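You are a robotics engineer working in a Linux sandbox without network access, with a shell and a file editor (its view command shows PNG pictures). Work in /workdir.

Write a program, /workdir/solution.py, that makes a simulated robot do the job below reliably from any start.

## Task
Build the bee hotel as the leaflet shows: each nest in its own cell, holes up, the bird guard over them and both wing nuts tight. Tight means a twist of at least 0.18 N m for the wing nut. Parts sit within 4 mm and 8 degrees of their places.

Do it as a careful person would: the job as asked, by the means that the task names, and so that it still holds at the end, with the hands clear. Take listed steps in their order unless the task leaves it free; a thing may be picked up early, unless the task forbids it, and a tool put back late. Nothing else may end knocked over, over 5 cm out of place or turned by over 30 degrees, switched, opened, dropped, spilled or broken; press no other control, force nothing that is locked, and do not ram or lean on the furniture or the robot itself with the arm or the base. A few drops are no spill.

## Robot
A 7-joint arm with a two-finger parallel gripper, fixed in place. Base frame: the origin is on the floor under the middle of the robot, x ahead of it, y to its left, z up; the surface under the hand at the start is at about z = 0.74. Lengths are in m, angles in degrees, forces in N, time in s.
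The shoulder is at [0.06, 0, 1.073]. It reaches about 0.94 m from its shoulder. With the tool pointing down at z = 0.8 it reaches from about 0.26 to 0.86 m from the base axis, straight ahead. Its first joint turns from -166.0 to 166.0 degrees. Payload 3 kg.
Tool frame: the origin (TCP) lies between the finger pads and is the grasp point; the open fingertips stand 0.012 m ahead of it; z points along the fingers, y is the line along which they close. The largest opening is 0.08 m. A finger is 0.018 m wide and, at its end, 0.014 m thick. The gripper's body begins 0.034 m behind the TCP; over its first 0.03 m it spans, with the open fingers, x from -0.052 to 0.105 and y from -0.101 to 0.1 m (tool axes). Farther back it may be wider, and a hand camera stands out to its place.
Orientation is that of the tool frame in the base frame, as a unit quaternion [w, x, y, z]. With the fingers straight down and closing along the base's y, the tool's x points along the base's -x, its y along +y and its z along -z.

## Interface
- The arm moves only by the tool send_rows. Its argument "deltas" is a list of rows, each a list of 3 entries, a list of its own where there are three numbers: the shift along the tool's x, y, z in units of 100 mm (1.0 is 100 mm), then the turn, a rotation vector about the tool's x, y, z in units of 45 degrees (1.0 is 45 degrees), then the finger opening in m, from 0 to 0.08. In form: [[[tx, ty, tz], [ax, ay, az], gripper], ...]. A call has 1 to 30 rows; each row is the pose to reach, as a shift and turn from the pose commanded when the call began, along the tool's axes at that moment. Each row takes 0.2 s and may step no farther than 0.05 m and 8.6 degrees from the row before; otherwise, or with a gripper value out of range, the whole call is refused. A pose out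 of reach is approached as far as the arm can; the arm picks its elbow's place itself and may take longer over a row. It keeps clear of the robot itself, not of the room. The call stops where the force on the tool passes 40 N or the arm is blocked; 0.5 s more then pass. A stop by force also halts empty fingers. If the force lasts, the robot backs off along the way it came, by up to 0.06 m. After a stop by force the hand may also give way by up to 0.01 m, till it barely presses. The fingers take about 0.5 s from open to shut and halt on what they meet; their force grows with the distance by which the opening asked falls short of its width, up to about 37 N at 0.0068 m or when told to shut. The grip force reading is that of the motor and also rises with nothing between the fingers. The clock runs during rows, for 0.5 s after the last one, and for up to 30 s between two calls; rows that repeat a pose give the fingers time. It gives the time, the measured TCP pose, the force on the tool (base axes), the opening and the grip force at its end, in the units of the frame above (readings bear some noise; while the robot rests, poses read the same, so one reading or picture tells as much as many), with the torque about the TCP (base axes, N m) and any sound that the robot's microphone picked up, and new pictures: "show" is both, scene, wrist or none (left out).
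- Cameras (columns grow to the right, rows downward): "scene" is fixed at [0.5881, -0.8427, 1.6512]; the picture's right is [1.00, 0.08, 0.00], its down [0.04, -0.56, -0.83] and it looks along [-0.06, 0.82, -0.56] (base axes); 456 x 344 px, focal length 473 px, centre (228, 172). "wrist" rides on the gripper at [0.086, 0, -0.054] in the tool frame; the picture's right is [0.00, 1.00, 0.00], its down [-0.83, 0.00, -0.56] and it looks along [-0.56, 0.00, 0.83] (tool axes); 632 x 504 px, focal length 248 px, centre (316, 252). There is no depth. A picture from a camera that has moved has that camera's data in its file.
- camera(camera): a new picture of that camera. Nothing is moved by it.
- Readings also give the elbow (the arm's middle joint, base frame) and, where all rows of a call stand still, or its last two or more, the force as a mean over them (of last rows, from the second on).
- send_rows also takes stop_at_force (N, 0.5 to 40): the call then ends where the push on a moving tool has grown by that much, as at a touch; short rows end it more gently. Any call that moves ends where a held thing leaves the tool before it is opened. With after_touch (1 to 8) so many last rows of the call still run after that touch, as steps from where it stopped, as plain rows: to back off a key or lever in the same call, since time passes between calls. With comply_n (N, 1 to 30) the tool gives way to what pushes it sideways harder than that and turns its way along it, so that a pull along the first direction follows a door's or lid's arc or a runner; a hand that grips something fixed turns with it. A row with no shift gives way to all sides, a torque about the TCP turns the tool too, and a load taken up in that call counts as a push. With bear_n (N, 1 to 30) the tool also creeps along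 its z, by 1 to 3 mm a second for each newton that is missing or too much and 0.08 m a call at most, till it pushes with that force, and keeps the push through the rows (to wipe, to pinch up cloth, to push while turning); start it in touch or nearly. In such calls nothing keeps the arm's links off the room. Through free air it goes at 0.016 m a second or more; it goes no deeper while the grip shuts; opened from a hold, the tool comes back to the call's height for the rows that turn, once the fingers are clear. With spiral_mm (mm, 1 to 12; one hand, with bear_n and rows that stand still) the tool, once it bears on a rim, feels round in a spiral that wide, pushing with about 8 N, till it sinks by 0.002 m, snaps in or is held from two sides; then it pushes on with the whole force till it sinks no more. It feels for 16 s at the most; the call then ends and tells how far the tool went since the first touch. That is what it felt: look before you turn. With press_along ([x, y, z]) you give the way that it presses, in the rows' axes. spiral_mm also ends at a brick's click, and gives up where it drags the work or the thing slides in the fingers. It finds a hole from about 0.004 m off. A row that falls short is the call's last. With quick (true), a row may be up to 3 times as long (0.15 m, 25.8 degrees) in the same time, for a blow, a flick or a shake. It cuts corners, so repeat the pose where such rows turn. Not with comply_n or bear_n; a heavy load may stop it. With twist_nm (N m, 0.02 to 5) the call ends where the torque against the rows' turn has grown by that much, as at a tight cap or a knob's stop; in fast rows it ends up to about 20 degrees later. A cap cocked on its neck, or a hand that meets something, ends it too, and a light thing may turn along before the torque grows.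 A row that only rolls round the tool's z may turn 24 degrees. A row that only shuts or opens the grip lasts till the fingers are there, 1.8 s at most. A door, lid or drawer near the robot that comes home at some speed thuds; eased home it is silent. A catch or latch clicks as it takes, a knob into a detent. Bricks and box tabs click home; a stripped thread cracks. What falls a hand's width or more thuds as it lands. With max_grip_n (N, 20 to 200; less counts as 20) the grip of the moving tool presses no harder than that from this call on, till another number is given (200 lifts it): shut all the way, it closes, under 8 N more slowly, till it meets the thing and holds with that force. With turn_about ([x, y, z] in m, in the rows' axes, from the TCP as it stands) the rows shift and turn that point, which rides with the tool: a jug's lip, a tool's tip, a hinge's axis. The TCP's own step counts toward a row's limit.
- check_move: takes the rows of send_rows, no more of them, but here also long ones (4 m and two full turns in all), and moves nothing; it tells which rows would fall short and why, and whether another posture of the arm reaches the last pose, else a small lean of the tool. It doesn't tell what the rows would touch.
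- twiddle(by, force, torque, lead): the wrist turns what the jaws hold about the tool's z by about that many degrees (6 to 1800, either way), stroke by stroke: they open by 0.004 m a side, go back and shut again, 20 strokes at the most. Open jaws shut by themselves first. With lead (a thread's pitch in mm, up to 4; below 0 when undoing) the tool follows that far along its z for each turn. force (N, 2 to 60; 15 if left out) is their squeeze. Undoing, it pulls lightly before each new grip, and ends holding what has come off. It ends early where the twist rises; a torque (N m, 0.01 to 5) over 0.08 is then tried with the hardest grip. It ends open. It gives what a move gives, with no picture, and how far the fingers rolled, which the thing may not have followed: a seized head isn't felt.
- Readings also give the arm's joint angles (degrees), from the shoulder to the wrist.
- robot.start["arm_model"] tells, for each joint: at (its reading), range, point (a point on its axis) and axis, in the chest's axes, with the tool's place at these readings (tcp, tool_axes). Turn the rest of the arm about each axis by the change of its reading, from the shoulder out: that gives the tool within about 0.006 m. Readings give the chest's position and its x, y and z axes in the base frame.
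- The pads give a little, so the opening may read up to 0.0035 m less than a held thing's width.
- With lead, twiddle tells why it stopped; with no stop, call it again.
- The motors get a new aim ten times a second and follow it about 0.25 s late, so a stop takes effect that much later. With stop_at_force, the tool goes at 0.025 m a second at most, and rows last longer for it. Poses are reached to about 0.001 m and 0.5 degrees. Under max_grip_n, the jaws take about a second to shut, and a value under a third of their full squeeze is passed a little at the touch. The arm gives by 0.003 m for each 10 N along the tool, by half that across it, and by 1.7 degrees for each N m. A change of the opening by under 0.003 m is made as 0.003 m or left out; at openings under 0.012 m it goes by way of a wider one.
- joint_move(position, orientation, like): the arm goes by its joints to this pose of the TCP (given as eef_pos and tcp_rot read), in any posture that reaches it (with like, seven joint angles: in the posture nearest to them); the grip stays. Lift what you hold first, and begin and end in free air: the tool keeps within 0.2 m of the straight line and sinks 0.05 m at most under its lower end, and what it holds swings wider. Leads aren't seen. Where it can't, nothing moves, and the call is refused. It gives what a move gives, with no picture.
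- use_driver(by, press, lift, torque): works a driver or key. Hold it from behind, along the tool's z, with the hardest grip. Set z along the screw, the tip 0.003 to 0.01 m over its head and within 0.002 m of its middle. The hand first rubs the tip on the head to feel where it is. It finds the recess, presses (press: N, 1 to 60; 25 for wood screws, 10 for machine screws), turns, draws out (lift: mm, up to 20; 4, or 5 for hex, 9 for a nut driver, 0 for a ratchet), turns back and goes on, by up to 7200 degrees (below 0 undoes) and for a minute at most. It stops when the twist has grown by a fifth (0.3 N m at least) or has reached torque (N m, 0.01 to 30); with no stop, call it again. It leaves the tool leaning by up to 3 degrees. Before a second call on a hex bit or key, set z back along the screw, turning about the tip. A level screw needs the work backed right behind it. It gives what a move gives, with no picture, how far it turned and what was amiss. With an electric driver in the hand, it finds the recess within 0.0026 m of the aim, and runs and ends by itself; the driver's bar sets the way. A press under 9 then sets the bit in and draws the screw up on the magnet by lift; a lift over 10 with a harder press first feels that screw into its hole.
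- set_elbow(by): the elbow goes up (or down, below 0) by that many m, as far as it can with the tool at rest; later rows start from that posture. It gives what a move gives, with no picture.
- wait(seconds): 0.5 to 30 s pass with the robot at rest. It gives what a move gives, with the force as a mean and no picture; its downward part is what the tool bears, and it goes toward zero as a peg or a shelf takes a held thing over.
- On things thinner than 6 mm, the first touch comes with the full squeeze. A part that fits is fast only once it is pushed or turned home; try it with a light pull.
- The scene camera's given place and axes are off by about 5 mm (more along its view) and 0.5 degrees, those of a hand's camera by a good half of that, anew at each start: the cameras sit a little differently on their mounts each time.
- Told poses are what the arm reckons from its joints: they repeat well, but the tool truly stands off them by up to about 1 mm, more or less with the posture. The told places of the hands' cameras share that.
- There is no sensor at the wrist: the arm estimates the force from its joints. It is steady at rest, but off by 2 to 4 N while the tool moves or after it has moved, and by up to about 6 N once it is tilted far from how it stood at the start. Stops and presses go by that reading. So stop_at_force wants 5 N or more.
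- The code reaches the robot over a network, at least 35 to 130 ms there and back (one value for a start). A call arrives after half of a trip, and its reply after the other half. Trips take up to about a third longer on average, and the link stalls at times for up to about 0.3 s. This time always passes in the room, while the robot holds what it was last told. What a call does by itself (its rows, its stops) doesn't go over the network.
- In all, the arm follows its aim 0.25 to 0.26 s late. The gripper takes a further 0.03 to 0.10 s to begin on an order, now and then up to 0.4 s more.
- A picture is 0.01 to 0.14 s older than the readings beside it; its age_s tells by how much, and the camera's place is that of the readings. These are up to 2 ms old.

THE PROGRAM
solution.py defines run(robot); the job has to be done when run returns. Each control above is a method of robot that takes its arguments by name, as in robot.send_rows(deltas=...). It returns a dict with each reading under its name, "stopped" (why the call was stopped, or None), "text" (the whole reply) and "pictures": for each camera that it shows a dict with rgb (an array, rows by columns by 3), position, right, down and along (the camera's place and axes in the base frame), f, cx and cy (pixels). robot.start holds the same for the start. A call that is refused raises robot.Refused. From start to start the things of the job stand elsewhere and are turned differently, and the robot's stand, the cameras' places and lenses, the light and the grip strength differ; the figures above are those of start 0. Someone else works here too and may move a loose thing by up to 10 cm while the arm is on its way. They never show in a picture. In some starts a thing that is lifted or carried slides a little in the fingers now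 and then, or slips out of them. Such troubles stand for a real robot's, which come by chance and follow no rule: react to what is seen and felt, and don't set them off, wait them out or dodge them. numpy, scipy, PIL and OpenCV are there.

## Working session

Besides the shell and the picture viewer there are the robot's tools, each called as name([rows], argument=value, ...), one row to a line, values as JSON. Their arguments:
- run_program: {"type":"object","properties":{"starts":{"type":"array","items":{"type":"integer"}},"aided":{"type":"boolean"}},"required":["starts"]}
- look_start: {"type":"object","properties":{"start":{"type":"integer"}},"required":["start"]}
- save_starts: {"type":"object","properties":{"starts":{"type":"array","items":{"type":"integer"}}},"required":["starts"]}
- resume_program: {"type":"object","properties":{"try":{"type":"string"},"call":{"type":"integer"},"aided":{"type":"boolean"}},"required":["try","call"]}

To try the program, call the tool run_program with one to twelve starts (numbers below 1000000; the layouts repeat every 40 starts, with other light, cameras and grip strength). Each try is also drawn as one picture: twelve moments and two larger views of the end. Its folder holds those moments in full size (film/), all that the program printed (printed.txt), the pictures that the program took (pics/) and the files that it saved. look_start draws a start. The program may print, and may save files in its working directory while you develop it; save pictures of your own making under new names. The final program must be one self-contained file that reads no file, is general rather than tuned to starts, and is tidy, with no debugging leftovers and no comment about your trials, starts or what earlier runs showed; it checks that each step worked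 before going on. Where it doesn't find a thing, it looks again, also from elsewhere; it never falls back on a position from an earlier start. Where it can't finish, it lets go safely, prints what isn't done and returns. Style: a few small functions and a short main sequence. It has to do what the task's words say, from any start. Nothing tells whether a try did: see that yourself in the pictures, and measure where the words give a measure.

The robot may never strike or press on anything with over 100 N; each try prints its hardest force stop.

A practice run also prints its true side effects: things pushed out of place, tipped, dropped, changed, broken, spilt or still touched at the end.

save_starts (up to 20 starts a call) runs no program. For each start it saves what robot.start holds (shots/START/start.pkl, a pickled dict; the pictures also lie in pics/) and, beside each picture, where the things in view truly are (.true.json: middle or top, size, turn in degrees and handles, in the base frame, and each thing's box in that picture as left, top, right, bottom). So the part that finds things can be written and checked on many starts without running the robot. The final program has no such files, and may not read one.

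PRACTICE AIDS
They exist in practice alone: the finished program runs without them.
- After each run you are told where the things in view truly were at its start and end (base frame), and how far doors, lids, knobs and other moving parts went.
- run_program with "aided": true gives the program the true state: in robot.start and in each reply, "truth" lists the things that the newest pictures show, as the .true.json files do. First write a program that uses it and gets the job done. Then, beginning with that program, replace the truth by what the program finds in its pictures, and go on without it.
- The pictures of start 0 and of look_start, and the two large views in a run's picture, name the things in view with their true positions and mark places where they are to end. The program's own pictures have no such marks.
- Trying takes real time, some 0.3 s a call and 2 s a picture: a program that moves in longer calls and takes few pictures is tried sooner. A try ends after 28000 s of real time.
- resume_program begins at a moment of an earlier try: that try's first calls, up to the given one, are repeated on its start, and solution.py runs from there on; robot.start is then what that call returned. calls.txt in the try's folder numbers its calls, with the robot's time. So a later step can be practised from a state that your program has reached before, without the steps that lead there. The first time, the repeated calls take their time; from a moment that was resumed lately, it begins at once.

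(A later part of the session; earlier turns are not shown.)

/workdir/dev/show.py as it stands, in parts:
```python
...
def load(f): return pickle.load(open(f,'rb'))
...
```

```bash
cd /workdir; ls -la . src dev runs view | head -150; cat src/a_geometry.py; cat /tmp/arm0.py
```

```text
.:
total 48
drwxr-xr-x 10 agent agent 4096 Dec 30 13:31 .
drwxr-xr-x 22 root  root  4096 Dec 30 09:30 ..
drwxr-xr-x  2 agent agent 4096 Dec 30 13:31 data
drwxr-xr-x  2 agent agent 4096 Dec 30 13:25 dev
drwxr-xr-x  2 agent agent 4096 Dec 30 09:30 pics
drwxr-xr-x  7 agent agent 4096 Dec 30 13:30 runs
drwxr-xr-x 42 agent agent 4096 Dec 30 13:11 shots
-rw-r--r--  1 agent agent 3251 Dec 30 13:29 solution.py
drwxr-xr-x  2 agent agent 4096 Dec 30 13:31 src
drwxr-xr-x  3 agent agent 4096 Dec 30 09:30 start0
drwxr-xr-x  2 agent agent 4096 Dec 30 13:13 view

dev:
total 48
drwxr-xr-x  2 agent agent 4096 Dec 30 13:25 .
drwxr-xr-x 10 agent agent 4096 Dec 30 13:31 ..
-rw-r--r--  1 agent agent 2390 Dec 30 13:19 ba.py
-rw-r--r--  1 agent agent 6968 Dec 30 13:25 dims.py
-rw-r--r--  1 agent agent 4098 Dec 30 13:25 dims2.py
-rw-r--r--  1 agent agent 2496 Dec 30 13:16 lib0.py
-rw-r--r--  1 agent agent  831 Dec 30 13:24 q.pkl
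-rw-r--r--  1 agent agent  943 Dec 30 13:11 sheet.py
-rw-r--r--  1 agent agent  501 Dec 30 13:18 show.py
-rw-r--r--  1 agent agent  896 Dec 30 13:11 truth.py

runs:
total 28
drwxr-xr-x  7 agent agent 4096 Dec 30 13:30 .
drwxr-xr-x 10 agent agent 4096 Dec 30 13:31 ..
drwxr-xr-x  3 agent agent 4096 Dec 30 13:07 002_start1
drwxr-xr-x  4 agent agent 4096 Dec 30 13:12 004_start0
drwxr-xr-x  4 agent agent 4096 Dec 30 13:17 005_start0
drwxr-xr-x  4 agent agent 4096 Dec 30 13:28 006_start0
drwxr-xr-x  4 agent agent 4096 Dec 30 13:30 007_start33

src:
total 12
drwxr-xr-x  2 agent agent 4096 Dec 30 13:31 .
drwxr-xr-x 10 agent agent 4096 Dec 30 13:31 ..
-rw-r--r--  1 agent agent 1932 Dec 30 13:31 a_geometry.py

view:
total 17996
drwxr-xr-x  2 agent agent    4096 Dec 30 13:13 .
drwxr-xr-x 10 agent agent    4096 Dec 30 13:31 ..
-rw-r--r--  1 agent agent 2230880 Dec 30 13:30 a.png
-rw-r--r--  1 agent agent  477710 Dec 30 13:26 b.png
-rw-r--r--  1 agent agent 2227764 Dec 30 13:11 s0.png
-rw-r--r--  1 agent agent 3458411 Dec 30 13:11 scene0.png
-rw-r--r--  1 agent agent 3415414 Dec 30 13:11 scene12.png
-rw-r--r--  1 agent agent 3484495 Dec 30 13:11 scene24.png
-rw-r--r--  1 agent agent 1133968 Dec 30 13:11 scene36.png
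-rw-r--r--  1 agent agent 1980089 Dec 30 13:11 w0.png
"""Builds the bee hotel of the leaflet with a wrist camera and edge models of its parts.

Lengths are in mm and angles in degrees; poses are 4 x 4 matrices.
"""
from itertools import product

import cv2
import numpy as np
from scipy.spatial.transform import Rotation

TABLE = 740.0


# ---------------------------------------------------------------- geometry

def frame(axes=np.eye(3), origin=(0, 0, 0)):
    pose = np.eye(4)
    pose[:3, :3], pose[:3, 3] = axes, origin
    return pose


def shift(x=0.0, y=0.0, z=0.0):
    return frame(origin=(x, y, z))


def turn(x=0.0, y=0.0, z=0.0):
    return frame(cv2.Rodrigues(np.radians([x, y, z]))[0])


def nudge(six):
    return shift(*six[:3]) @ turn(*six[3:])


def inverse(pose):
    return frame(pose[:3, :3].T, -pose[:3, :3].T @ pose[:3, 3])


def apply(pose, points):
    return np.asarray(points, float) @ pose[:3, :3].T + pose[:3, 3]


def six_of(pose):
    return np.r_[pose[:3, 3], Rotation.from_matrix(pose[:3, :3]).as_rotvec(degrees=True)]


def norm(vectors):
    return np.linalg.norm(vectors, axis=-1)


def unit(vectors):
    return vectors / (norm(vectors)[..., None] + 1e-12)


def bearing(vector):
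    return np.degrees(np.arctan2(vector[1], vector[0]))


def heading(degrees):
    return np.array([np.cos(np.radians(degrees)), np.sin(np.radians(degrees)), 0.0])


def wrap(degrees, low=-180.0):
    return (degrees - low) % 360 + low


def angle_about(axis, start, end):
    return np.degrees(np.arctan2(np.cross(start, end) @ axis, start @ end))


def spot(pose):
    return pose[:3, 3]


def apart(a, b):
    """The level distance between two poses."""
    return norm(a[:2, 3] - b[:2, 3])


def standing(x, y, z, yaw):
    return shift(x, y, z) @ turn(z=yaw)


def pointing(yaw, pitch=0.0, roll=0.0):
    """The hand's axes: fingers down, the camera behind them, and raised by the pitch."""
    return turn(z=yaw) @ turn(y=180) @ turn(y=pitch) @ turn(x=roll)


SHOULDER=np.array([60.,0,1073])
CAMERA = frame([[0, -0.8266, -0.5629], [1, 0, 0], [0, -0.5629, 0.8266]], (86, 0, -54))
def posture(hand):
    z=hand[:3,2]; knuckle=spot(hand)-207*z-SHOULDER
    out=unit(knuckle*[1,1,0]); fore=out
    for _ in range(8):
        n=unit(fore-(fore@z)*z); wrist=knuckle-88*n; span=norm(wrist)
        out=unit(wrist*[1,1,0]); rise=np.arcsin(wrist[2]/span); d=min(max(span,150),719)
        upper=rise+np.arccos((326.6**2+d*d-392.8**2)/(2*326.6*d)); lower=rise-np.arccos((392.8**2+d*d-326.6**2)/(2*392.8*d))-np.radians(12.1)
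        fore=out*np.cos(lower)+[0,0,np.sin(lower)]
    side=np.cross([0,0,1],out)
    j=[bearing(out),75.4-np.degrees(upper),0,np.degrees(upper-lower)+14.6,angle_about(fore,side,unit(np.cross(fore,z))),np.degrees(np.arccos(fore@z)),wrap(angle_about(z,-n,hand[:3,0]),-225)]
    return np.array(j),span
```

```bash
cd /workdir; cat dev/lib0.py dev/show.py dev/sheet.py dev/truth.py; cat dev/dims2.py | head -200; cat solution.py
```

```text
import numpy as np, cv2, pickle, json
from scipy.spatial.transform import Rotation as Rot
def quat2R(q): return Rot.from_quat([q[1],q[2],q[3],q[0]]).as_matrix()
def R2quat(R):
    q=Rot.from_matrix(R).as_quat(); return [float(q[3]),float(q[0]),float(q[1]),float(q[2])]
def Rz(a): return Rot.from_euler('z',a,degrees=True).as_matrix()
DOWN=np.diag([-1.,1,-1])
CAM_T=np.array([0.086,0,-0.054])
CAM_R=np.array([[0,1,0],[-0.8266,0,-0.5629],[-0.5629,0,0.8266]]).T
class Arm:
    def __init__(s,robot):
        s.r=robot; s.take(robot.start); s.grip=min(0.08,robot.start['opening']); s.n=0
    def take(s,o):
        s.o=o; s.p=np.array(o['eef_pos']); s.R=quat2R(o['tcp_rot']); return o
    def move(s,p,R=None,grip=None,step=0.045,rstep=8.0,hold=0,**kw):
        if R is None: R=s.R
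        if grip is not None: s.grip=grip
        for _ in range(6):
            d=s.R.T@(np.array(p)-s.p); rv=Rot.from_matrix(s.R.T@R).as_rotvec(degrees=True)
            n=max(1,int(np.ceil(max(np.linalg.norm(d)/step,np.linalg.norm(rv)/rstep))))
            m=min(n,30-hold)
            rows=[[list(d*10*(i+1)/n),list(rv/45*(i+1)/n),s.grip] for i in range(m)]
            rows+=[rows[-1]]*hold
            o=s.take(s.r.send_rows(deltas=rows,**kw))
            if m==n or o['stopped']: break
        if o['stopped']: print('STOPPED',o['stopped'])
        return o
    def jm(s,p,R,**kw):
        return s.take(s.r.joint_move(position=[float(x) for x in p],orientation=R2quat(R),**kw))
    def pic(s,name=None,cam='wrist'):
        o=s.r.camera(camera=cam)
        c=o['pictures'][cam]
        if name: pickle.dump(dict(c=c,p=s.p,R=s.R,truth=o.get('truth'),opening=s.o['opening']),open(name+'.pkl','wb'))
        return c
def cam_pose(eye,target,up):
    a=np.array(target,float)-eye; a/=np.linalg.norm(a)
    r=np.cross(a,up); r/=np.linalg.norm(r); d=np.cross(a,r)
    R=np.stack([r,d,a],1)@CAM_R.T
    return eye-R@CAM_T,R
def ray(c,u,v): return c['along']+c['right']*(u-c['cx'])/c['f']+c['down']*(v-c['cy'])/c['f']
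def on_z(c,u,v,z):
    d=ray(c,u,v); return c['position']+d*(z-c['position'][2])/d[2]
def tool(yaw,tilt=0):
    return Rz(yaw)@DOWN@Rot.from_euler('y',tilt,degrees=True).as_matrix()
def aim(target,R,dist,row=190,col=316):
    d=R@CAM_R@np.array([(col-316)/247.7,(row-252)/247.7,1]); d/=np.linalg.norm(d)
    return np.array(target)-d*dist-R@CAM_T
def proj(c,P):
    d=np.asarray(P)-c['position']; z=d@c['along']
    return np.stack([c['cx']+c['f']*(d@c['right'])/z,c['cy']+c['f']*(d@c['down'])/z],-1)
import sys,pickle,cv2,numpy as np
sys.path.insert(0,'/workdir/dev')
from sheet import sheet
def load(f): return pickle.load(open(f,'rb'))
def view(run,names,out='view/a.png',cols=2,crop=(0,470,0,632),fx=1.4):
    ims=[]
    for n in names:
        d=load(f'{run}/{n}.pkl'); im=d['c']['rgb'][crop[0]:crop[1],crop[2]:crop[3],::-1]
        im=cv2.resize(im,None,fx=fx,fy=fx,interpolation=cv2.INTER_CUBIC); cv2.putText(im,n,(5,20),0,0.6,(0,255,255),2); ims.append(im)
    cv2.imwrite(out,sheet(ims,cols))
import pickle, numpy as np, cv2, sys
def sheet(ims, cols):
    rows=[]
    for i in range(0,len(ims),cols):
        r=ims[i:i+cols]
        while len(r)<cols: r.append(np.zeros_like(ims[0]))
        rows.append(np.hstack(r))
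    return np.vstack(rows)
if __name__=='__main__':
    for k in range(0,40,12):
        ims=[]
        for s in range(k,min(40,k+12)):
            d=pickle.load(open(f'shots/{s}/start.pkl','rb'))
            im=d['pictures']['scene']['rgb'][:,:,::-1].copy()
            cv2.putText(im,str(s),(5,20),0,0.7,(0,255,255),2)
            ims.append(im)
        cv2.imwrite(f'view/scene{k}.png',sheet(ims,4))
    d=pickle.load(open(f'shots/0/start.pkl','rb'))
    cv2.imwrite('view/s0.png',cv2.resize(d['pictures']['scene']['rgb'][:,:,::-1],None,fx=3.5,fy=3.5,interpolation=cv2.INTER_CUBIC))
    cv2.imwrite('view/w0.png',cv2.resize(d['pictures']['wrist']['rgb'][:,:,::-1],None,fx=2.5,fy=2.5,interpolation=cv2.INTER_CUBIC))
import json, numpy as np, pickle
def things(s):
    out=[]
    for c in ('scene','wrist'):
        for t in json.load(open(f'/workdir/shots/{s}/pics/000_{c}.true.json'))['things']:
            if not any(o['name']==t['name'] and o['centre']==t['centre'] for o in out): out.append(t)
    return out
if __name__=='__main__':
    for s in range(40):
        T=things(s)
        d=pickle.load(open(f'shots/{s}/start.pkl','rb'))
        print('==',s,len(T),d['eef_pos'],d['tcp_rot'],d['chest position'],'scene',d['pictures']['scene']['position'],round(d['pictures']['scene']['f']),d['pictures']['scene']['rgb'].shape,'wf',d['pictures']['wrist']['f'],d['pictures']['wrist']['rgb'].shape)
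        if s<40:
            print('   '+'; '.join(f"{t['name'][:9]} {t['centre'][0]:.2f},{t['centre'][1]:.2f},{t['yaw']:.0f}"+(f" TILT{t['tilt']}" if t['tilt'] else '') for t in sorted(T,key=lambda t:t['name'])))
import sys; sys.path.insert(0,'/workdir/dev')
from dims import *
q=pickle.load(open('dev/q.pkl','rb'))
def boxe(x0,x1,y0,y1,z0,z1,n=12,bottom=False):
    p=rect(x0,x1,y0,y1); E=[seg((x0,y,z1),(x1,y,z1),n if x1-x0>15 else 2,.08 if x1-x0>15 else .3) for y in(y0,y1)]+[seg((x,y0,z1),(x,y1,z1),n if y1-y0>15 else 2,.08 if y1-y0>15 else .3) for x in(x0,x1)]
    if z1-z0>8: E+=[seg((*a,z0),(*a,z1),(7 if z1-z0>30 else 2),.2) for a in p]
    if bottom: E+=[loop(p,z0,n)]
    return E,[(p,z0,z1)]
def rack(q,eye):
    E,S=boxe(q['bx0'],q['bx1'],q['by0'],q['by1'],0,q['bh'],20,True)
    for k,(x,y,l) in enumerate([(0,0,q['ll']),(q['sx'],q['s1'],q['sl']),(q['sx'],q['s2'],q['sl'])]):
        e,s=boxe(x-l,x+l,y-q['dt'],y+q['dt'],28,q['dh'],20); E+=e;S+=s+[(rect(x-l,x+l,y-3,y+3),15,28)]
        for t in(-1,1):
            e,s=boxe(x-l+q['rl'],x+l-q['rl'],y+t*3.3,y+t*q['rw'],q['rh_']-1,q['rh_']); E+=e[1:2];S+=s
            if k==0: E+=[seg((t*q['px']+a*q['sw'],b*q['dt'],55),(t*q['px']+a*q['sw'],b*q['dt'],78),5) for a in(-1,1) for b in (-1,1)]+[seg((t*q['px']-1.5,b*q['dt'],q['sd']),(t*q['px']+1.5,b*q['dt'],q['sd']),3) for b in(-1,1)]
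            else: E+=[seg((x+a*q['sw2'],y+t*q['dt'],30),(x+a*q['sw2'],y+t*q['dt'],47),5) for a in(-1,1)]+[seg((x-1.5,y+t*q['dt'],q['sd2']),(x+1.5,y+t*q['dt'],q['sd2']),3)]
    for y in(q['s1'],q['s2']): E+=[circ(q['pgx'],y,q['pgz'],q['pgr'],8)]
    return np.vstack(E),S
def nut(q,eye):
    E=[circ(0,0,q['nh'],q['nr'],10,30,165),circ(0,0,q['nh'],q['nr'],10,210,345),circ(0,0,q['nh'],q['nb'],12),circ(0,0,q['n0'],q['nr'],16),sil(0,0,q['n0'],q['nh'],q['nr'],eye,3)];S=[(ngon(0,0,q['nr']),q['n0'],q['nh'])]
    for s in(-1,1):
        E+=[loop(rect(s*q['w0'],s*q['w1'],-q['wt'],q['wt']),q['wh'],3)]+[seg((s*20,-1,q['wz']),(s*20,1,q['wz']),2)]; S+=[(rect(s*12,s*18,-q['wt'],q['wt']),32,q['wh'])]
    return np.vstack(E),S
def guard(q,eye):
    E,S=[],[]
    for s in(-1,1):
        E+=[seg((s*q['gx'],-q['gy'],q['gh']),(s*q['gx'],q['gy'],q['gh']),16),seg((s*q['gix'],-q['giy'],q['gh']),(s*q['gix'],q['giy'],q['gh']),16)]
        for t in(-1,1): E+=[seg((s*14,t*q[k],q['gh']),(s*86,t*q[k],q['gh']),10) for k in('gy','giy')]
        E+=[seg((s*q['gb'],-50,z),(s*q['gb'],50,z),14) for z in(q['gbh'],)]+[circ(0,s*q['ghy'],q['gbh'],q['ghr'],12),circ(0,s*q['ghy'],q['gbh'],q['gbr'],14,s*90-110,s*90+110)]
        S+=[(ngon(0,s*q['ghy'],q['gbr']),0,q['gbh'])]
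    S+=[(rect(-q['gb'],q['gb'],-61,61),0,q['gbh'])]
    return np.vstack(E),S
def spacer(q,eye):
    return np.vstack([circ(0,0,q['ph'],q['pr'],20),circ(0,0,q['ph'],q['pi'],14),sil(0,0,0,q['ph'],q['pr'],eye,8)]),[(ngon(0,0,q['pr']),0,q['ph'])]
q.update(Lx=577,Ly=189,Lz=0,La=-35,bx0=-100,bx1=159.6,by0=-146.5,by1=23,bh=15,ll=88,sl=59.5,sx=-28,s1=-62,s2=-120,dt=3,dh=85,rl=5,rw=10.5,rh_=25,sw=3.3,sw2=3.3,sd=50,sd2=50,pgx=70.5,pgz=27,pgr=2,
 Nx=647.4,Ny=64.6,Nz=0,Na=-35,Mx=614.3,My=17.1,Mz=0,Ma=-35,nh=32,n0=21,nr=8.5,nb=3,w0=12.5,w1=18,wt=2,wh=43,wz=38,
 Gx=804,Gy=307,Gz=0,Ga=-73,gx=95,gy=67,gix=88,giy=60,gh=5,gb=9,gbh=16,ghy=61,ghr=3.2,gbr=10.5,Sx=723,Sy=294,Sz=0,Sa=0,ph=38,pr=6.5,pi=4)
V=lambda *n:[getv(f'runs/005_start0/{a}.pkl') for a in n]
def go(jobs,fr,rngs):
    fr=fr.split(); fit(jobs,q,fr,rngs); print({k:round(float(q[k]),2) for k in fr})
j1=[(rack,'L',v) for v in V('rack0','rack1','rack2','rack3','nut0','nut1','nut2')]
go(j1,'Lx Ly La bx0 bx1 by0 by1 bh ll sl sx s1 s2 dt dh rw rh_ sw sw2 sd sd2 pgx pgz pgr',(3,2,1.5,1.5))
j2=[(nut,k,v) for v in V('nut0','nut2','nut1') for k in 'NM']
go(j2,'Nx Ny Na Mx My Ma nh n0 nr nb w0 w1 wt wh wz',(2.5,2,1.5,1.5))
j3=[(guard,'G',v) for v in V('guard1','guard2','guard0','spacer0')]
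go(j3,'Gx Gy Ga gx gy gix giy gh gb gbh ghy ghr gbr',(3,2,1.5,1.5))
j4=[(spacer,'S',v) for v in V('guard1','guard2','guard0')]
go(j4,'Sx Sy ph pr pi',(3,2,1.5,1.5))
for k in 'NM': print(Rz(q['La']).T@[q[k+'x']-q['Lx'],q[k+'y']-q['Ly'],0])
draw([j1[0],j1[1],j3[0],j3[1]],q,'view/a.png',fx=2,half=(190,140)); a=cv2.imread('view/a.png')
draw([j2[0],j2[3],j4[0],j4[1]],q,'view/b.png',fx=5,cols=4,half=(38,38)); cv2.imwrite('view/a.png',np.vstack([a,cv2.imread('view/b.png')]))
import numpy as np, cv2, pickle, json
from scipy.spatial.transform import Rotation as Rot
def quat2R(q): return Rot.from_quat([q[1],q[2],q[3],q[0]]).as_matrix()
def R2quat(R):
    q=Rot.from_matrix(R).as_quat(); return [float(q[3]),float(q[0]),float(q[1]),float(q[2])]
def Rz(a): return Rot.from_euler('z',a,degrees=True).as_matrix()
DOWN=np.diag([-1.,1,-1])
CAM_T=np.array([0.086,0,-0.054])
CAM_R=np.array([[0,1,0],[-0.8266,0,-0.5629],[-0.5629,0,0.8266]]).T
class Arm:
    def __init__(s,robot):
        s.r=robot; s.take(robot.start); s.grip=min(0.08,robot.start['opening']); s.n=0
    def take(s,o):
        s.o=o; s.p=np.array(o['eef_pos']); s.R=quat2R(o['tcp_rot']); return o
    def move(s,p,R=None,grip=None,step=0.045,rstep=8.0,hold=0,**kw):
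        if R is None: R=s.R
        if grip is not None: s.grip=grip
        for _ in range(6):
            d=s.R.T@(np.array(p)-s.p); rv=Rot.from_matrix(s.R.T@R).as_rotvec(degrees=True)
            n=max(1,int(np.ceil(max(np.linalg.norm(d)/step,np.linalg.norm(rv)/rstep))))
            m=min(n,30-hold)
            rows=[[list(d*10*(i+1)/n),list(rv/45*(i+1)/n),s.grip] for i in range(m)]
            rows+=[rows[-1]]*hold
            o=s.take(s.r.send_rows(deltas=rows,**kw))
            if m==n or o['stopped']: break
        if o['stopped']: print('STOPPED',o['stopped'])
        return o
    def jm(s,p,R,**kw):
        return s.take(s.r.joint_move(position=[float(x) for x in p],orientation=R2quat(R),**kw))
    def pic(s,name=None,cam='wrist'):
        o=s.r.camera(camera=cam)
        c=o['pictures'][cam]
        if name: pickle.dump(dict(c=c,p=s.p,R=s.R,truth=o.get('truth'),opening=s.o['opening']),open(name+'.pkl','wb'))
        return c
def cam_pose(eye,target,up):
    a=np.array(target,float)-eye; a/=np.linalg.norm(a)
    r=np.cross(a,up); r/=np.linalg.norm(r); d=np.cross(a,r)
    R=np.stack([r,d,a],1)@CAM_R.T
    return eye-R@CAM_T,R
def ray(c,u,v): return c['along']+c['right']*(u-c['cx'])/c['f']+c['down']*(v-c['cy'])/c['f']
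def on_z(c,u,v,z):
    d=ray(c,u,v); return c['position']+d*(z-c['position'][2])/d[2]
def tool(yaw,tilt=0):
    return Rz(yaw)@DOWN@Rot.from_euler('y',tilt,degrees=True).as_matrix()
def aim(target,R,dist,row=190,col=316):
    d=R@CAM_R@np.array([(col-316)/247.7,(row-252)/247.7,1]); d/=np.linalg.norm(d)
    return np.array(target)-d*dist-R@CAM_T
def proj(c,P):
    d=np.asarray(P)-c['position']; z=d@c['along']
    return np.stack([c['cx']+c['f']*(d@c['right'])/z,c['cy']+c['f']*(d@c['down'])/z],-1)
def run(robot):
    A=Arm(robot); c=robot.start['pictures']['scene']
    P=c['position']+0.42*(c['along']+0.15*c['down'])
    print(P)
    a=np.degrees(np.arctan2(c['along'][1],c['along'][0]))
    A.move([0.25,0.3,1.2],tool(50))
    A.move([0.3,0.2,1.3],tool(50))
    for k,y in enumerate((a-90,a,a+90)):
        Rt=Rot.from_rotvec(c['right']*0.0).as_matrix()@tool(y)
        o=A.move(P,Rt,grip=0.04,hold=2); print(o['text'][:300])
        A.pic(f'hand{k}','scene')
    for k,y in enumerate((a-90,a,a+180)):
        Rt=Rot.from_rotvec(c['right']*-0.9).as_matrix()@tool(y)
        if k==2: A.move(P,Rot.from_rotvec(c['right']*-0.9).as_matrix()@tool(a+90))
        o=A.move(P,Rt,grip=0.04,hold=2); print(o['text'][:300])
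        A.pic(f'hand{k+3}','scene')
```

```bash
cd /workdir; cat dev/dims.py; ls runs/005_start0; cat shots/0/pics/000_scene.true.json | head -60; python -c "
import pickle;d=pickle.load(open('shots/0/start.pkl','rb'));print(d.keys());print(d['text']);print({k:v for k,v in d['pictures']['wrist'].items() if k!='rgb'})"
```

```text
import sys; sys.path.insert(0,'/workdir/dev')
from lib0 import *; from show import load; from sheet import sheet
from scipy.optimize import least_squares
from scipy.ndimage import map_coordinates
import glob
def halfspaces(poly,z0,z1):
    poly=np.array(poly,float); e=np.roll(poly,-1,0)-poly; n=np.stack([e[:,1],-e[:,0]],1); n/=np.linalg.norm(n,axis=1)[:,None]
    if ((poly.mean(0)-poly)*n).sum(1).max()>0: n=-n
    A=np.vstack([np.c_[n,np.zeros(len(n))],[[0,0,1],[0,0,-1]]]); return A,np.r_[(n*poly).sum(1),z1,-z0]
def rect(x0,x1,y0,y1): return [(x0,y0),(x1,y0),(x1,y1),(x0,y1)]
def ngon(x,y,r,n=16): a=np.arange(n)*2*np.pi/n; return np.c_[x+r*np.cos(a),y+r*np.sin(a)]
def hidden(P,eye,solids,eps=0.3):
    D=eye-P; h=np.zeros(len(P),bool)
    for A,b in solids:
        num=b-eps-P@A.T; den=D@A.T+1e-12; t=num/den
        h|=np.maximum(np.where(den<0,t,-9).max(1),0)<np.minimum(np.where(den>0,t,9).min(1),1)
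    return h
def seg(a,b,n,m=0.08):
    a=np.array(a,float);b=np.array(b,float);t=np.linspace(m,1-m,n)[:,None]; return np.c_[a+(b-a)*t,np.tile((b-a)/np.linalg.norm(b-a),(n,1))]
def circ(x,y,z,r,n=16,a0=0,a1=360):
    a=np.radians(np.linspace(a0,a1,n,endpoint=False)); return np.c_[x+r*np.cos(a),y+r*np.sin(a),z+0*a,-np.sin(a),np.cos(a),0*a]
def sil(x,y,z0,z1,r,eye,n=6):
    d=eye[:2]-[x,y]; L=np.linalg.norm(d); a=np.arctan2(d[1],d[0]); w=np.arccos(min(r/L,1))
    return np.vstack([seg((x+r*np.cos(a+s*w),y+r*np.sin(a+s*w),z0),(x+r*np.cos(a+s*w),y+r*np.sin(a+s*w),z1),n) for s in(-1,1)])
def loop(poly,z,n): return np.vstack([seg((*poly[i],z),(*poly[(i+1)%len(poly)],z),n) for i in range(len(poly))])
def camera(v,q):
    c=v['c']; M=np.stack([c['right'],c['down'],c['along']],1); pos=c['position']
    if q.get('usetool'): M=v['R']@CAM_R; pos=v['p']+v['R']@CAM_T
    return pos*1000-np.array([0.4,-0.8,-1.15])*(not q.get("usetool"))+M@[q['tx'],q['ty'],q['tz']],M@Rot.from_rotvec([q['rx'],q['ry'],q['rz']],degrees=True).as_matrix()
def project(P,pos,M,q):
    d=(P-pos)@M; x=d[:,:2]/d[:,2:]; return x*q['f']*(1+q['k1']*(x*x).sum(1,keepdims=True))+[316+q['cx'],252+q['cy']]
def fingermask(uv): return (uv[:,1]>315)|(uv[:,1]<6)|(uv[:,0]<6)|(uv[:,0]>626)
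def geo(model,key,q,v):
    pos,M=camera(v,q); R=Rz(q[key+'a']); o=np.array([q[key+'x'],q[key+'y'],740+q[key+'z']]); eye=R.T@(pos-o)
    E,S=model(q,eye); P=E[:,:3]@R.T+o
    uv=project(P,pos,M,q); t=project(P+0.1*E[:,3:]@R.T,pos,M,q)-uv; t/=np.linalg.norm(t,axis=1)[:,None]
    return uv,np.c_[-t[:,1],t[:,0]],E,S,eye
def measure(v,uv,n,rng):
    im=v['im']; s=np.arange(-rng-1,rng+1.01,0.25); t=np.c_[n[:,1],-n[:,0]]; prof=0
    for k in(-1,0,1):
        xy=(uv+k*t-0.5)[:,None]+s[None,:,None]*n[:,None]
        prof=prof+np.stack([map_coordinates(im[...,ch],[xy[...,1],xy[...,0]],order=3,prefilter=False,mode='nearest') for ch in range(3)],-1)/3
    g=np.linalg.norm(prof[:,4:]-prof[:,:-4],axis=2); s=s[2:-2]
    i=g[:,1:-1].argmax(1)+1; r=np.arange(len(i)); a,b,c=g[r,i-1],g[r,i],g[r,i+1]
    ok=(b>=a)&(b>=c)&(b>8); return s[i]+0.25*0.5*(a-c)/np.minimum(a-2*b+c,-1e-6),ok,b
def fit(jobs,q,free,rngs=(4,3,2,1.5,1.5)):
    for rng in rngs:
        obs=[]
        for model,key,v in jobs:
            uv,n,E,S,eye=geo(model,key,q,v); ok=~hidden(E[:,:3],eye,[halfspaces(*s) for s in S])&~fingermask(uv)
            d,g,b=measure(v,uv,n,rng); ok&=g; obs.append((ok,(uv+d[:,None]*n)[ok],n[ok],np.minimum(b[ok]/25,1)))
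        x0=np.array([q[k] for k in free],float)
        def res(x,split=False):
            qq=dict(q,**dict(zip(free,x))); r=[((geo(m,k,qq,v)[0][o[0]]-o[1])*o[2]).sum(1)*o[3] for (m,k,v),o in zip(jobs,obs)]
            return r if split else np.r_[np.concatenate(r),(x-x0)*0.01]
        r=least_squares(res,x0,loss='cauchy',f_scale=0.4,x_scale=[0.01 if k=='k1' else 1 for k in free],max_nfev=25); q.update(zip(free,r.x))
    rs=res(r.x,True); print('rms',[round(float(1.48*np.median(abs(a))),2) for a in rs if len(a)]); return obs
def draw(jobs,q,out,fx=3,cols=2,half=(150,110)):
    ims=[]
    for model,key,v in jobs:
        uv,n,E,S,eye=geo(model,key,q,v); ok=~hidden(E[:,:3],eye,[halfspaces(*s) for s in S])&~fingermask(uv)
        c=np.round((uv[ok].max(0)+uv[ok].min(0))/2).astype(int); c=np.clip(c,half,np.array([632,504])-half); o=c-half
        im=cv2.resize(v['c']['rgb'][o[1]:o[1]+2*half[1],o[0]:o[0]+2*half[0],::-1],None,fx=fx,fy=fx,interpolation=cv2.INTER_CUBIC)
        for p in (uv[ok]-o)*fx-0.5: cv2.circle(im,(int(round(p[0])),int(round(p[1]))),1,(255,0,255),-1)
        ims.append(im)
    cv2.imwrite(out,sheet(ims,cols))
def getv(f):
    from scipy.ndimage import spline_filter
    v=load(f); im=v['c']['rgb'].astype(float); v['im']=np.stack([spline_filter(im[...,k]) for k in range(3)],-1); return v
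def case(q,eye):
    g=lambda s:[q[k] for k in s.split()]
    ox,oy,ix,iy,h,fl,gw,gd,px,sy,sr=g('ox oy ix iy h fl gw gd px sy sr')
    ay,ai,ex,ey,e2x,e2y,rh=g('ay ai ex ey e2x e2y rh')
    E=[seg((-ox,-oy,h),(ox,-oy,h),30),seg((-ox+8,oy,h),(ox-8,oy,h),30),seg((-ox,-oy,0),(ox,-oy,0),20)]
    S=[(rect(-ox,ox,-oy,-iy-gd),0,h),(rect(-ox+8,ox-8,iy+gd,oy),0,h),(rect(-ox,ox,-oy,oy-8),0,fl)]
    for s in(-1,1):
        E+=[seg((s*ox,-oy,h),(s*ox,oy-8,h),20),seg((s*ox,-oy,0),(s*ox,-oy,h),10),seg((s*ox,-oy,0),(s*ox,40,0),10),seg((s*ix,-iy,fl),(s*ix,iy,fl),10),seg((-ix,s*iy,fl),(ix,s*iy,fl),14)]
        S+=[(rect(s*(ix+gd),s*ox,-oy,oy-8),0,h)]
        for t in(-1,1):
            E+=[seg((s*ix,t*6,h),(s*ix,t*iy,h),8),seg((s*ix,t*gw,fl),(s*ix,t*gw,h-8),10)]; S+=[(rect(s*ix,s*(ix+gd),t*gw,t*iy),0,h)]
            E+=[seg((t*(px+6),s*iy,h),(t*ix,s*iy,h),8)]+[seg((t*px+k*gw,s*iy,fl),(t*px+k*gw,s*iy,h-8),10) for k in(-1,1)]; S+=[(rect(t*(px+gw),t*ix,s*iy,s*(iy+gd)),0,h)]
        E+=[seg((-px+6,s*iy,h),(px-6,s*iy,h),8)]; S+=[(rect(-px+gw,px-gw,s*iy,s*(iy+gd)),0,h)]
        roof=[(0,ay),(s*ex,ey),(s*e2x,e2y),(0,ai)]
        E+=[seg((*roof[0],rh),(*roof[1],rh),20),seg((*roof[2],rh),(*roof[3],rh),20),seg((*roof[1],rh),(*roof[2],rh),4,.2),seg((*roof[0],0),(*roof[1],0),12),seg((*roof[1],0),(*roof[1],rh),8),seg((*roof[2],0),(*roof[2],rh),8)]; S+=[(roof,0,rh)]
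        E+=[sil(0,s*sy,h+5,130,sr,eye,10),circ(0,s*sy,q['sh'],q['st'],8)]; S+=[(ngon(0,s*sy,sr,8),h,145)]
    return np.vstack(E),S
q=dict(tx=-.5,ty=1.6,tz=5,rx=.57,ry=.2,rz=-.5,f=247.7,k1=0,cx=0,cy=0,cx_=0,
 Cx=388.7,Cy=423.1,Cz=0,Ca=-77.4,ox=95,oy=66,ix=82.3,iy=54,h=82,fl=12,gw=3.5,gd=5,px=28.5,sy=61,sr=3,sh=149,st=2.3,ay=136.8,ai=124.5,ex=113,ey=59,e2x=108,e2y=50,rh=92)
if __name__=='__main__':
    jobs=[(case,'C',getv(f'runs/005_start0/case{k}.pkl')) for k in range(8)]
    fr='tx ty tz rx ry rz Cx Cy Ca ox oy ix iy h fl gw px sy sr sh st ay ai ex ey e2x e2y rh'.split()
    pr=lambda q:print({k:round(float(v),3) for k,v in q.items()})
    fit(jobs,q,fr); pr(q)
    q2=dict(q); fit(jobs,q2,fr+['f','k1','cx','cy'],(1.5,1.5)); pr(q2)
    q3=dict(q,usetool=1); fit(jobs,q3,fr,(3,2,1.5,1.5)); pr(q3)
    draw(jobs[:4],q,'view/a.png',fx=2.2,half=(190,160))
    pickle.dump(q,open('dev/q.pkl','wb'))
calls.txt
case0.pkl
case1.pkl
case2.pkl
case3.pkl
case4.pkl
case5.pkl
case6.pkl
case7.pkl
case8.pkl
film
film.png
fing0.pkl
fing20.pkl
fing50.pkl
fing6.pkl
guard0.pkl
guard1.pkl
guard2.pkl
log.pkl
nest0.pkl
nest1.pkl
nut0.pkl
nut1.pkl
nut2.pkl
pics
printed.txt
rack0.pkl
rack1.pkl
rack2.pkl
rack3.pkl
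reed.pkl
solution.py
spacer0.pkl
{"time_s": 0.0, "things": [{"name": "bee hotel case", "centre": [0.423, 0.431, 0.814], "size": [0.22, 0.205, 0.149], "yaw": -78.0, "tilt": 0, "foot_top_z": [0.74, 0.889], "box": [177, 137, 241, 198]}, {"name": "long divider", "centre": [0.577, 0.189, 0.79], "size": [0.176, 0.006, 0.07], "yaw": -35.0, "tilt": 0, "foot_top_z": [0.755, 0.825], "box": [230, 194, 282, 239]}, {"name": "short divider", "centre": [0.519, 0.154, 0.79], "size": [0.119, 0.006, 0.07], "yaw": -35.0, "tilt": 0, "foot_top_z": [0.755, 0.825], "box": [216, 205, 252, 242]}, {"name": "spacer", "centre": [0.723, 0.294, 0.759], "size": [0.013, 0.013, 0.038], "yaw": -92.0, "tilt": 0, "foot_top_z": [0.74, 0.778], "box": [302, 198, 307, 210]}, {"name": "short divider", "centre": [0.486, 0.106, 0.79], "size": [0.119, 0.006, 0.07], "yaw": -35.0, "tilt": 0, "foot_top_z": [0.755, 0.825], "box": [203, 215, 238, 253]}, {"name": "spacer", "centre": [0.586, 0.306, 0.759], "size": [0.013, 0.013, 0.038], "yaw": 119.0, "tilt": 0, "foot_top_z": [0.74, 0.778], "box": [257, 193, 261, 205]}, {"name": "pale nest block", "centre": [0.155, 0.542, 0.785], "size": [0.05, 0.05, 0.09], "yaw": 5.0, "tilt": 0, "foot_top_z": [0.74, 0.83], "box": [128, 132, 147, 161]}, {"name": "reed bundle", "centre": [-0.007, 0.553, 0.785], "size": [0.05, 0.05, 0.09], "yaw": -10.0, "tilt": 0, "foot_top_z": [0.74, 0.83], "box": [85, 129, 102, 157]}, {"name": "red nest block", "centre": [0.082, 0.587, 0.785], "size": [0.05, 0.05, 0.09], "yaw": -126.0, "tilt": 0, "foot_top_z": [0.74, 0.83], "box": [109, 124, 130, 154]}, {"name": "grey nest block", "centre": [0.193, 0.63, 0.785], "size": [0.05, 0.05, 0.09], "yaw": -100.0, "tilt": 0, "foot_top_z": [0.74, 0.83], "box": [143, 120, 164, 149]}, {"name": "brown nest block", "centre":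 [0.319, 0.679, 0.785], "size": [0.05, 0.05, 0.09], "yaw": 106.0, "tilt": 0, "foot_top_z": [0.74, 0.83], "box": [182, 115, 198, 143]}, {"name": "reed bundle", "centre": [0.064, 0.754, 0.785], "size": [0.05, 0.05, 0.09], "yaw": -168.0, "tilt": 0, "foot_top_z": [0.74, 0.83], "box": [120, 104, 135, 130]}, {"name": "nest log", "centre": [0.255, 0.311, 0.785], "size": [0.05, 0.05, 0.09], "yaw": 97.0, "tilt": 0, "foot_top_z": [0.74, 0.83], "box": [142, 171, 161, 203]}, {"name": "bird guard", "centre": [0.804, 0.307, 0.748], "size": [0.192, 0.143, 0.016], "yaw": -73.0, "tilt": 0, "foot_top_z": [0.74, 0.756], "box": [299, 185, 365, 231]}, {"name": "wing nut", "centre": [0.647, 0.065, 0.772], "size": [0.04, 0.017, 0.022], "yaw": -35.0, "tilt": 0, "foot_top_z": [0.761, 0.783], "box": [274, 247, 287, 258]}, {"name": "wing nut", "centre": [0.614, 0.018, 0.772], "size": [0.04, 0.017, 0.022], "yaw": -35.0, "tilt": 0, "foot_top_z": [0.761, 0.783], "box": [261, 259, 274, 271]}]}dict_keys(['stopped', 'text', 'time_s', 'eef_pos', 'tcp_rot', 'ft_force', 'wrist_torque', 'opening', 'grasp_force', 'joint angles', 'elbow', 'chest position', 'chest axes', 'pictures', 'arm_model'])
time_s: 0.0
eef_pos: [0.2002, 0.4406, 1.0652]
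tcp_rot: [0.0, 0.0, 1.0, 0.0]
ft_force: [0.0, 0.0, 0.0]
wrist_torque: [0.0, 0.0, 0.0]
opening: 0.0801
grasp_force: 0.3
joint angles: [68.7, -14.2, 3.5, 135.2, 1.0, 59.0, 71.6]
elbow: [0.056, 0.0041, 1.4]
chest position: [-0.0001, 0.0, 1.0729]
chest axes: [[1.0, 0.0, 0.0], [0.0, 1.0, 0.0], [0.0, 0.0, 1.0]]
{'position': array([0.1143, 0.4398, 1.1182]), 'right': array([ 0.e+00,  1.e+00, -4.e-04]), 'down': array([8.266e-01, 2.000e-04, 5.629e-01]), 'along': array([ 5.629e-01, -4.000e-04, -8.266e-01]), 'f': 247.7, 'cx': 316.0, 'cy': 252.0, 'age_s': 0.115}
```

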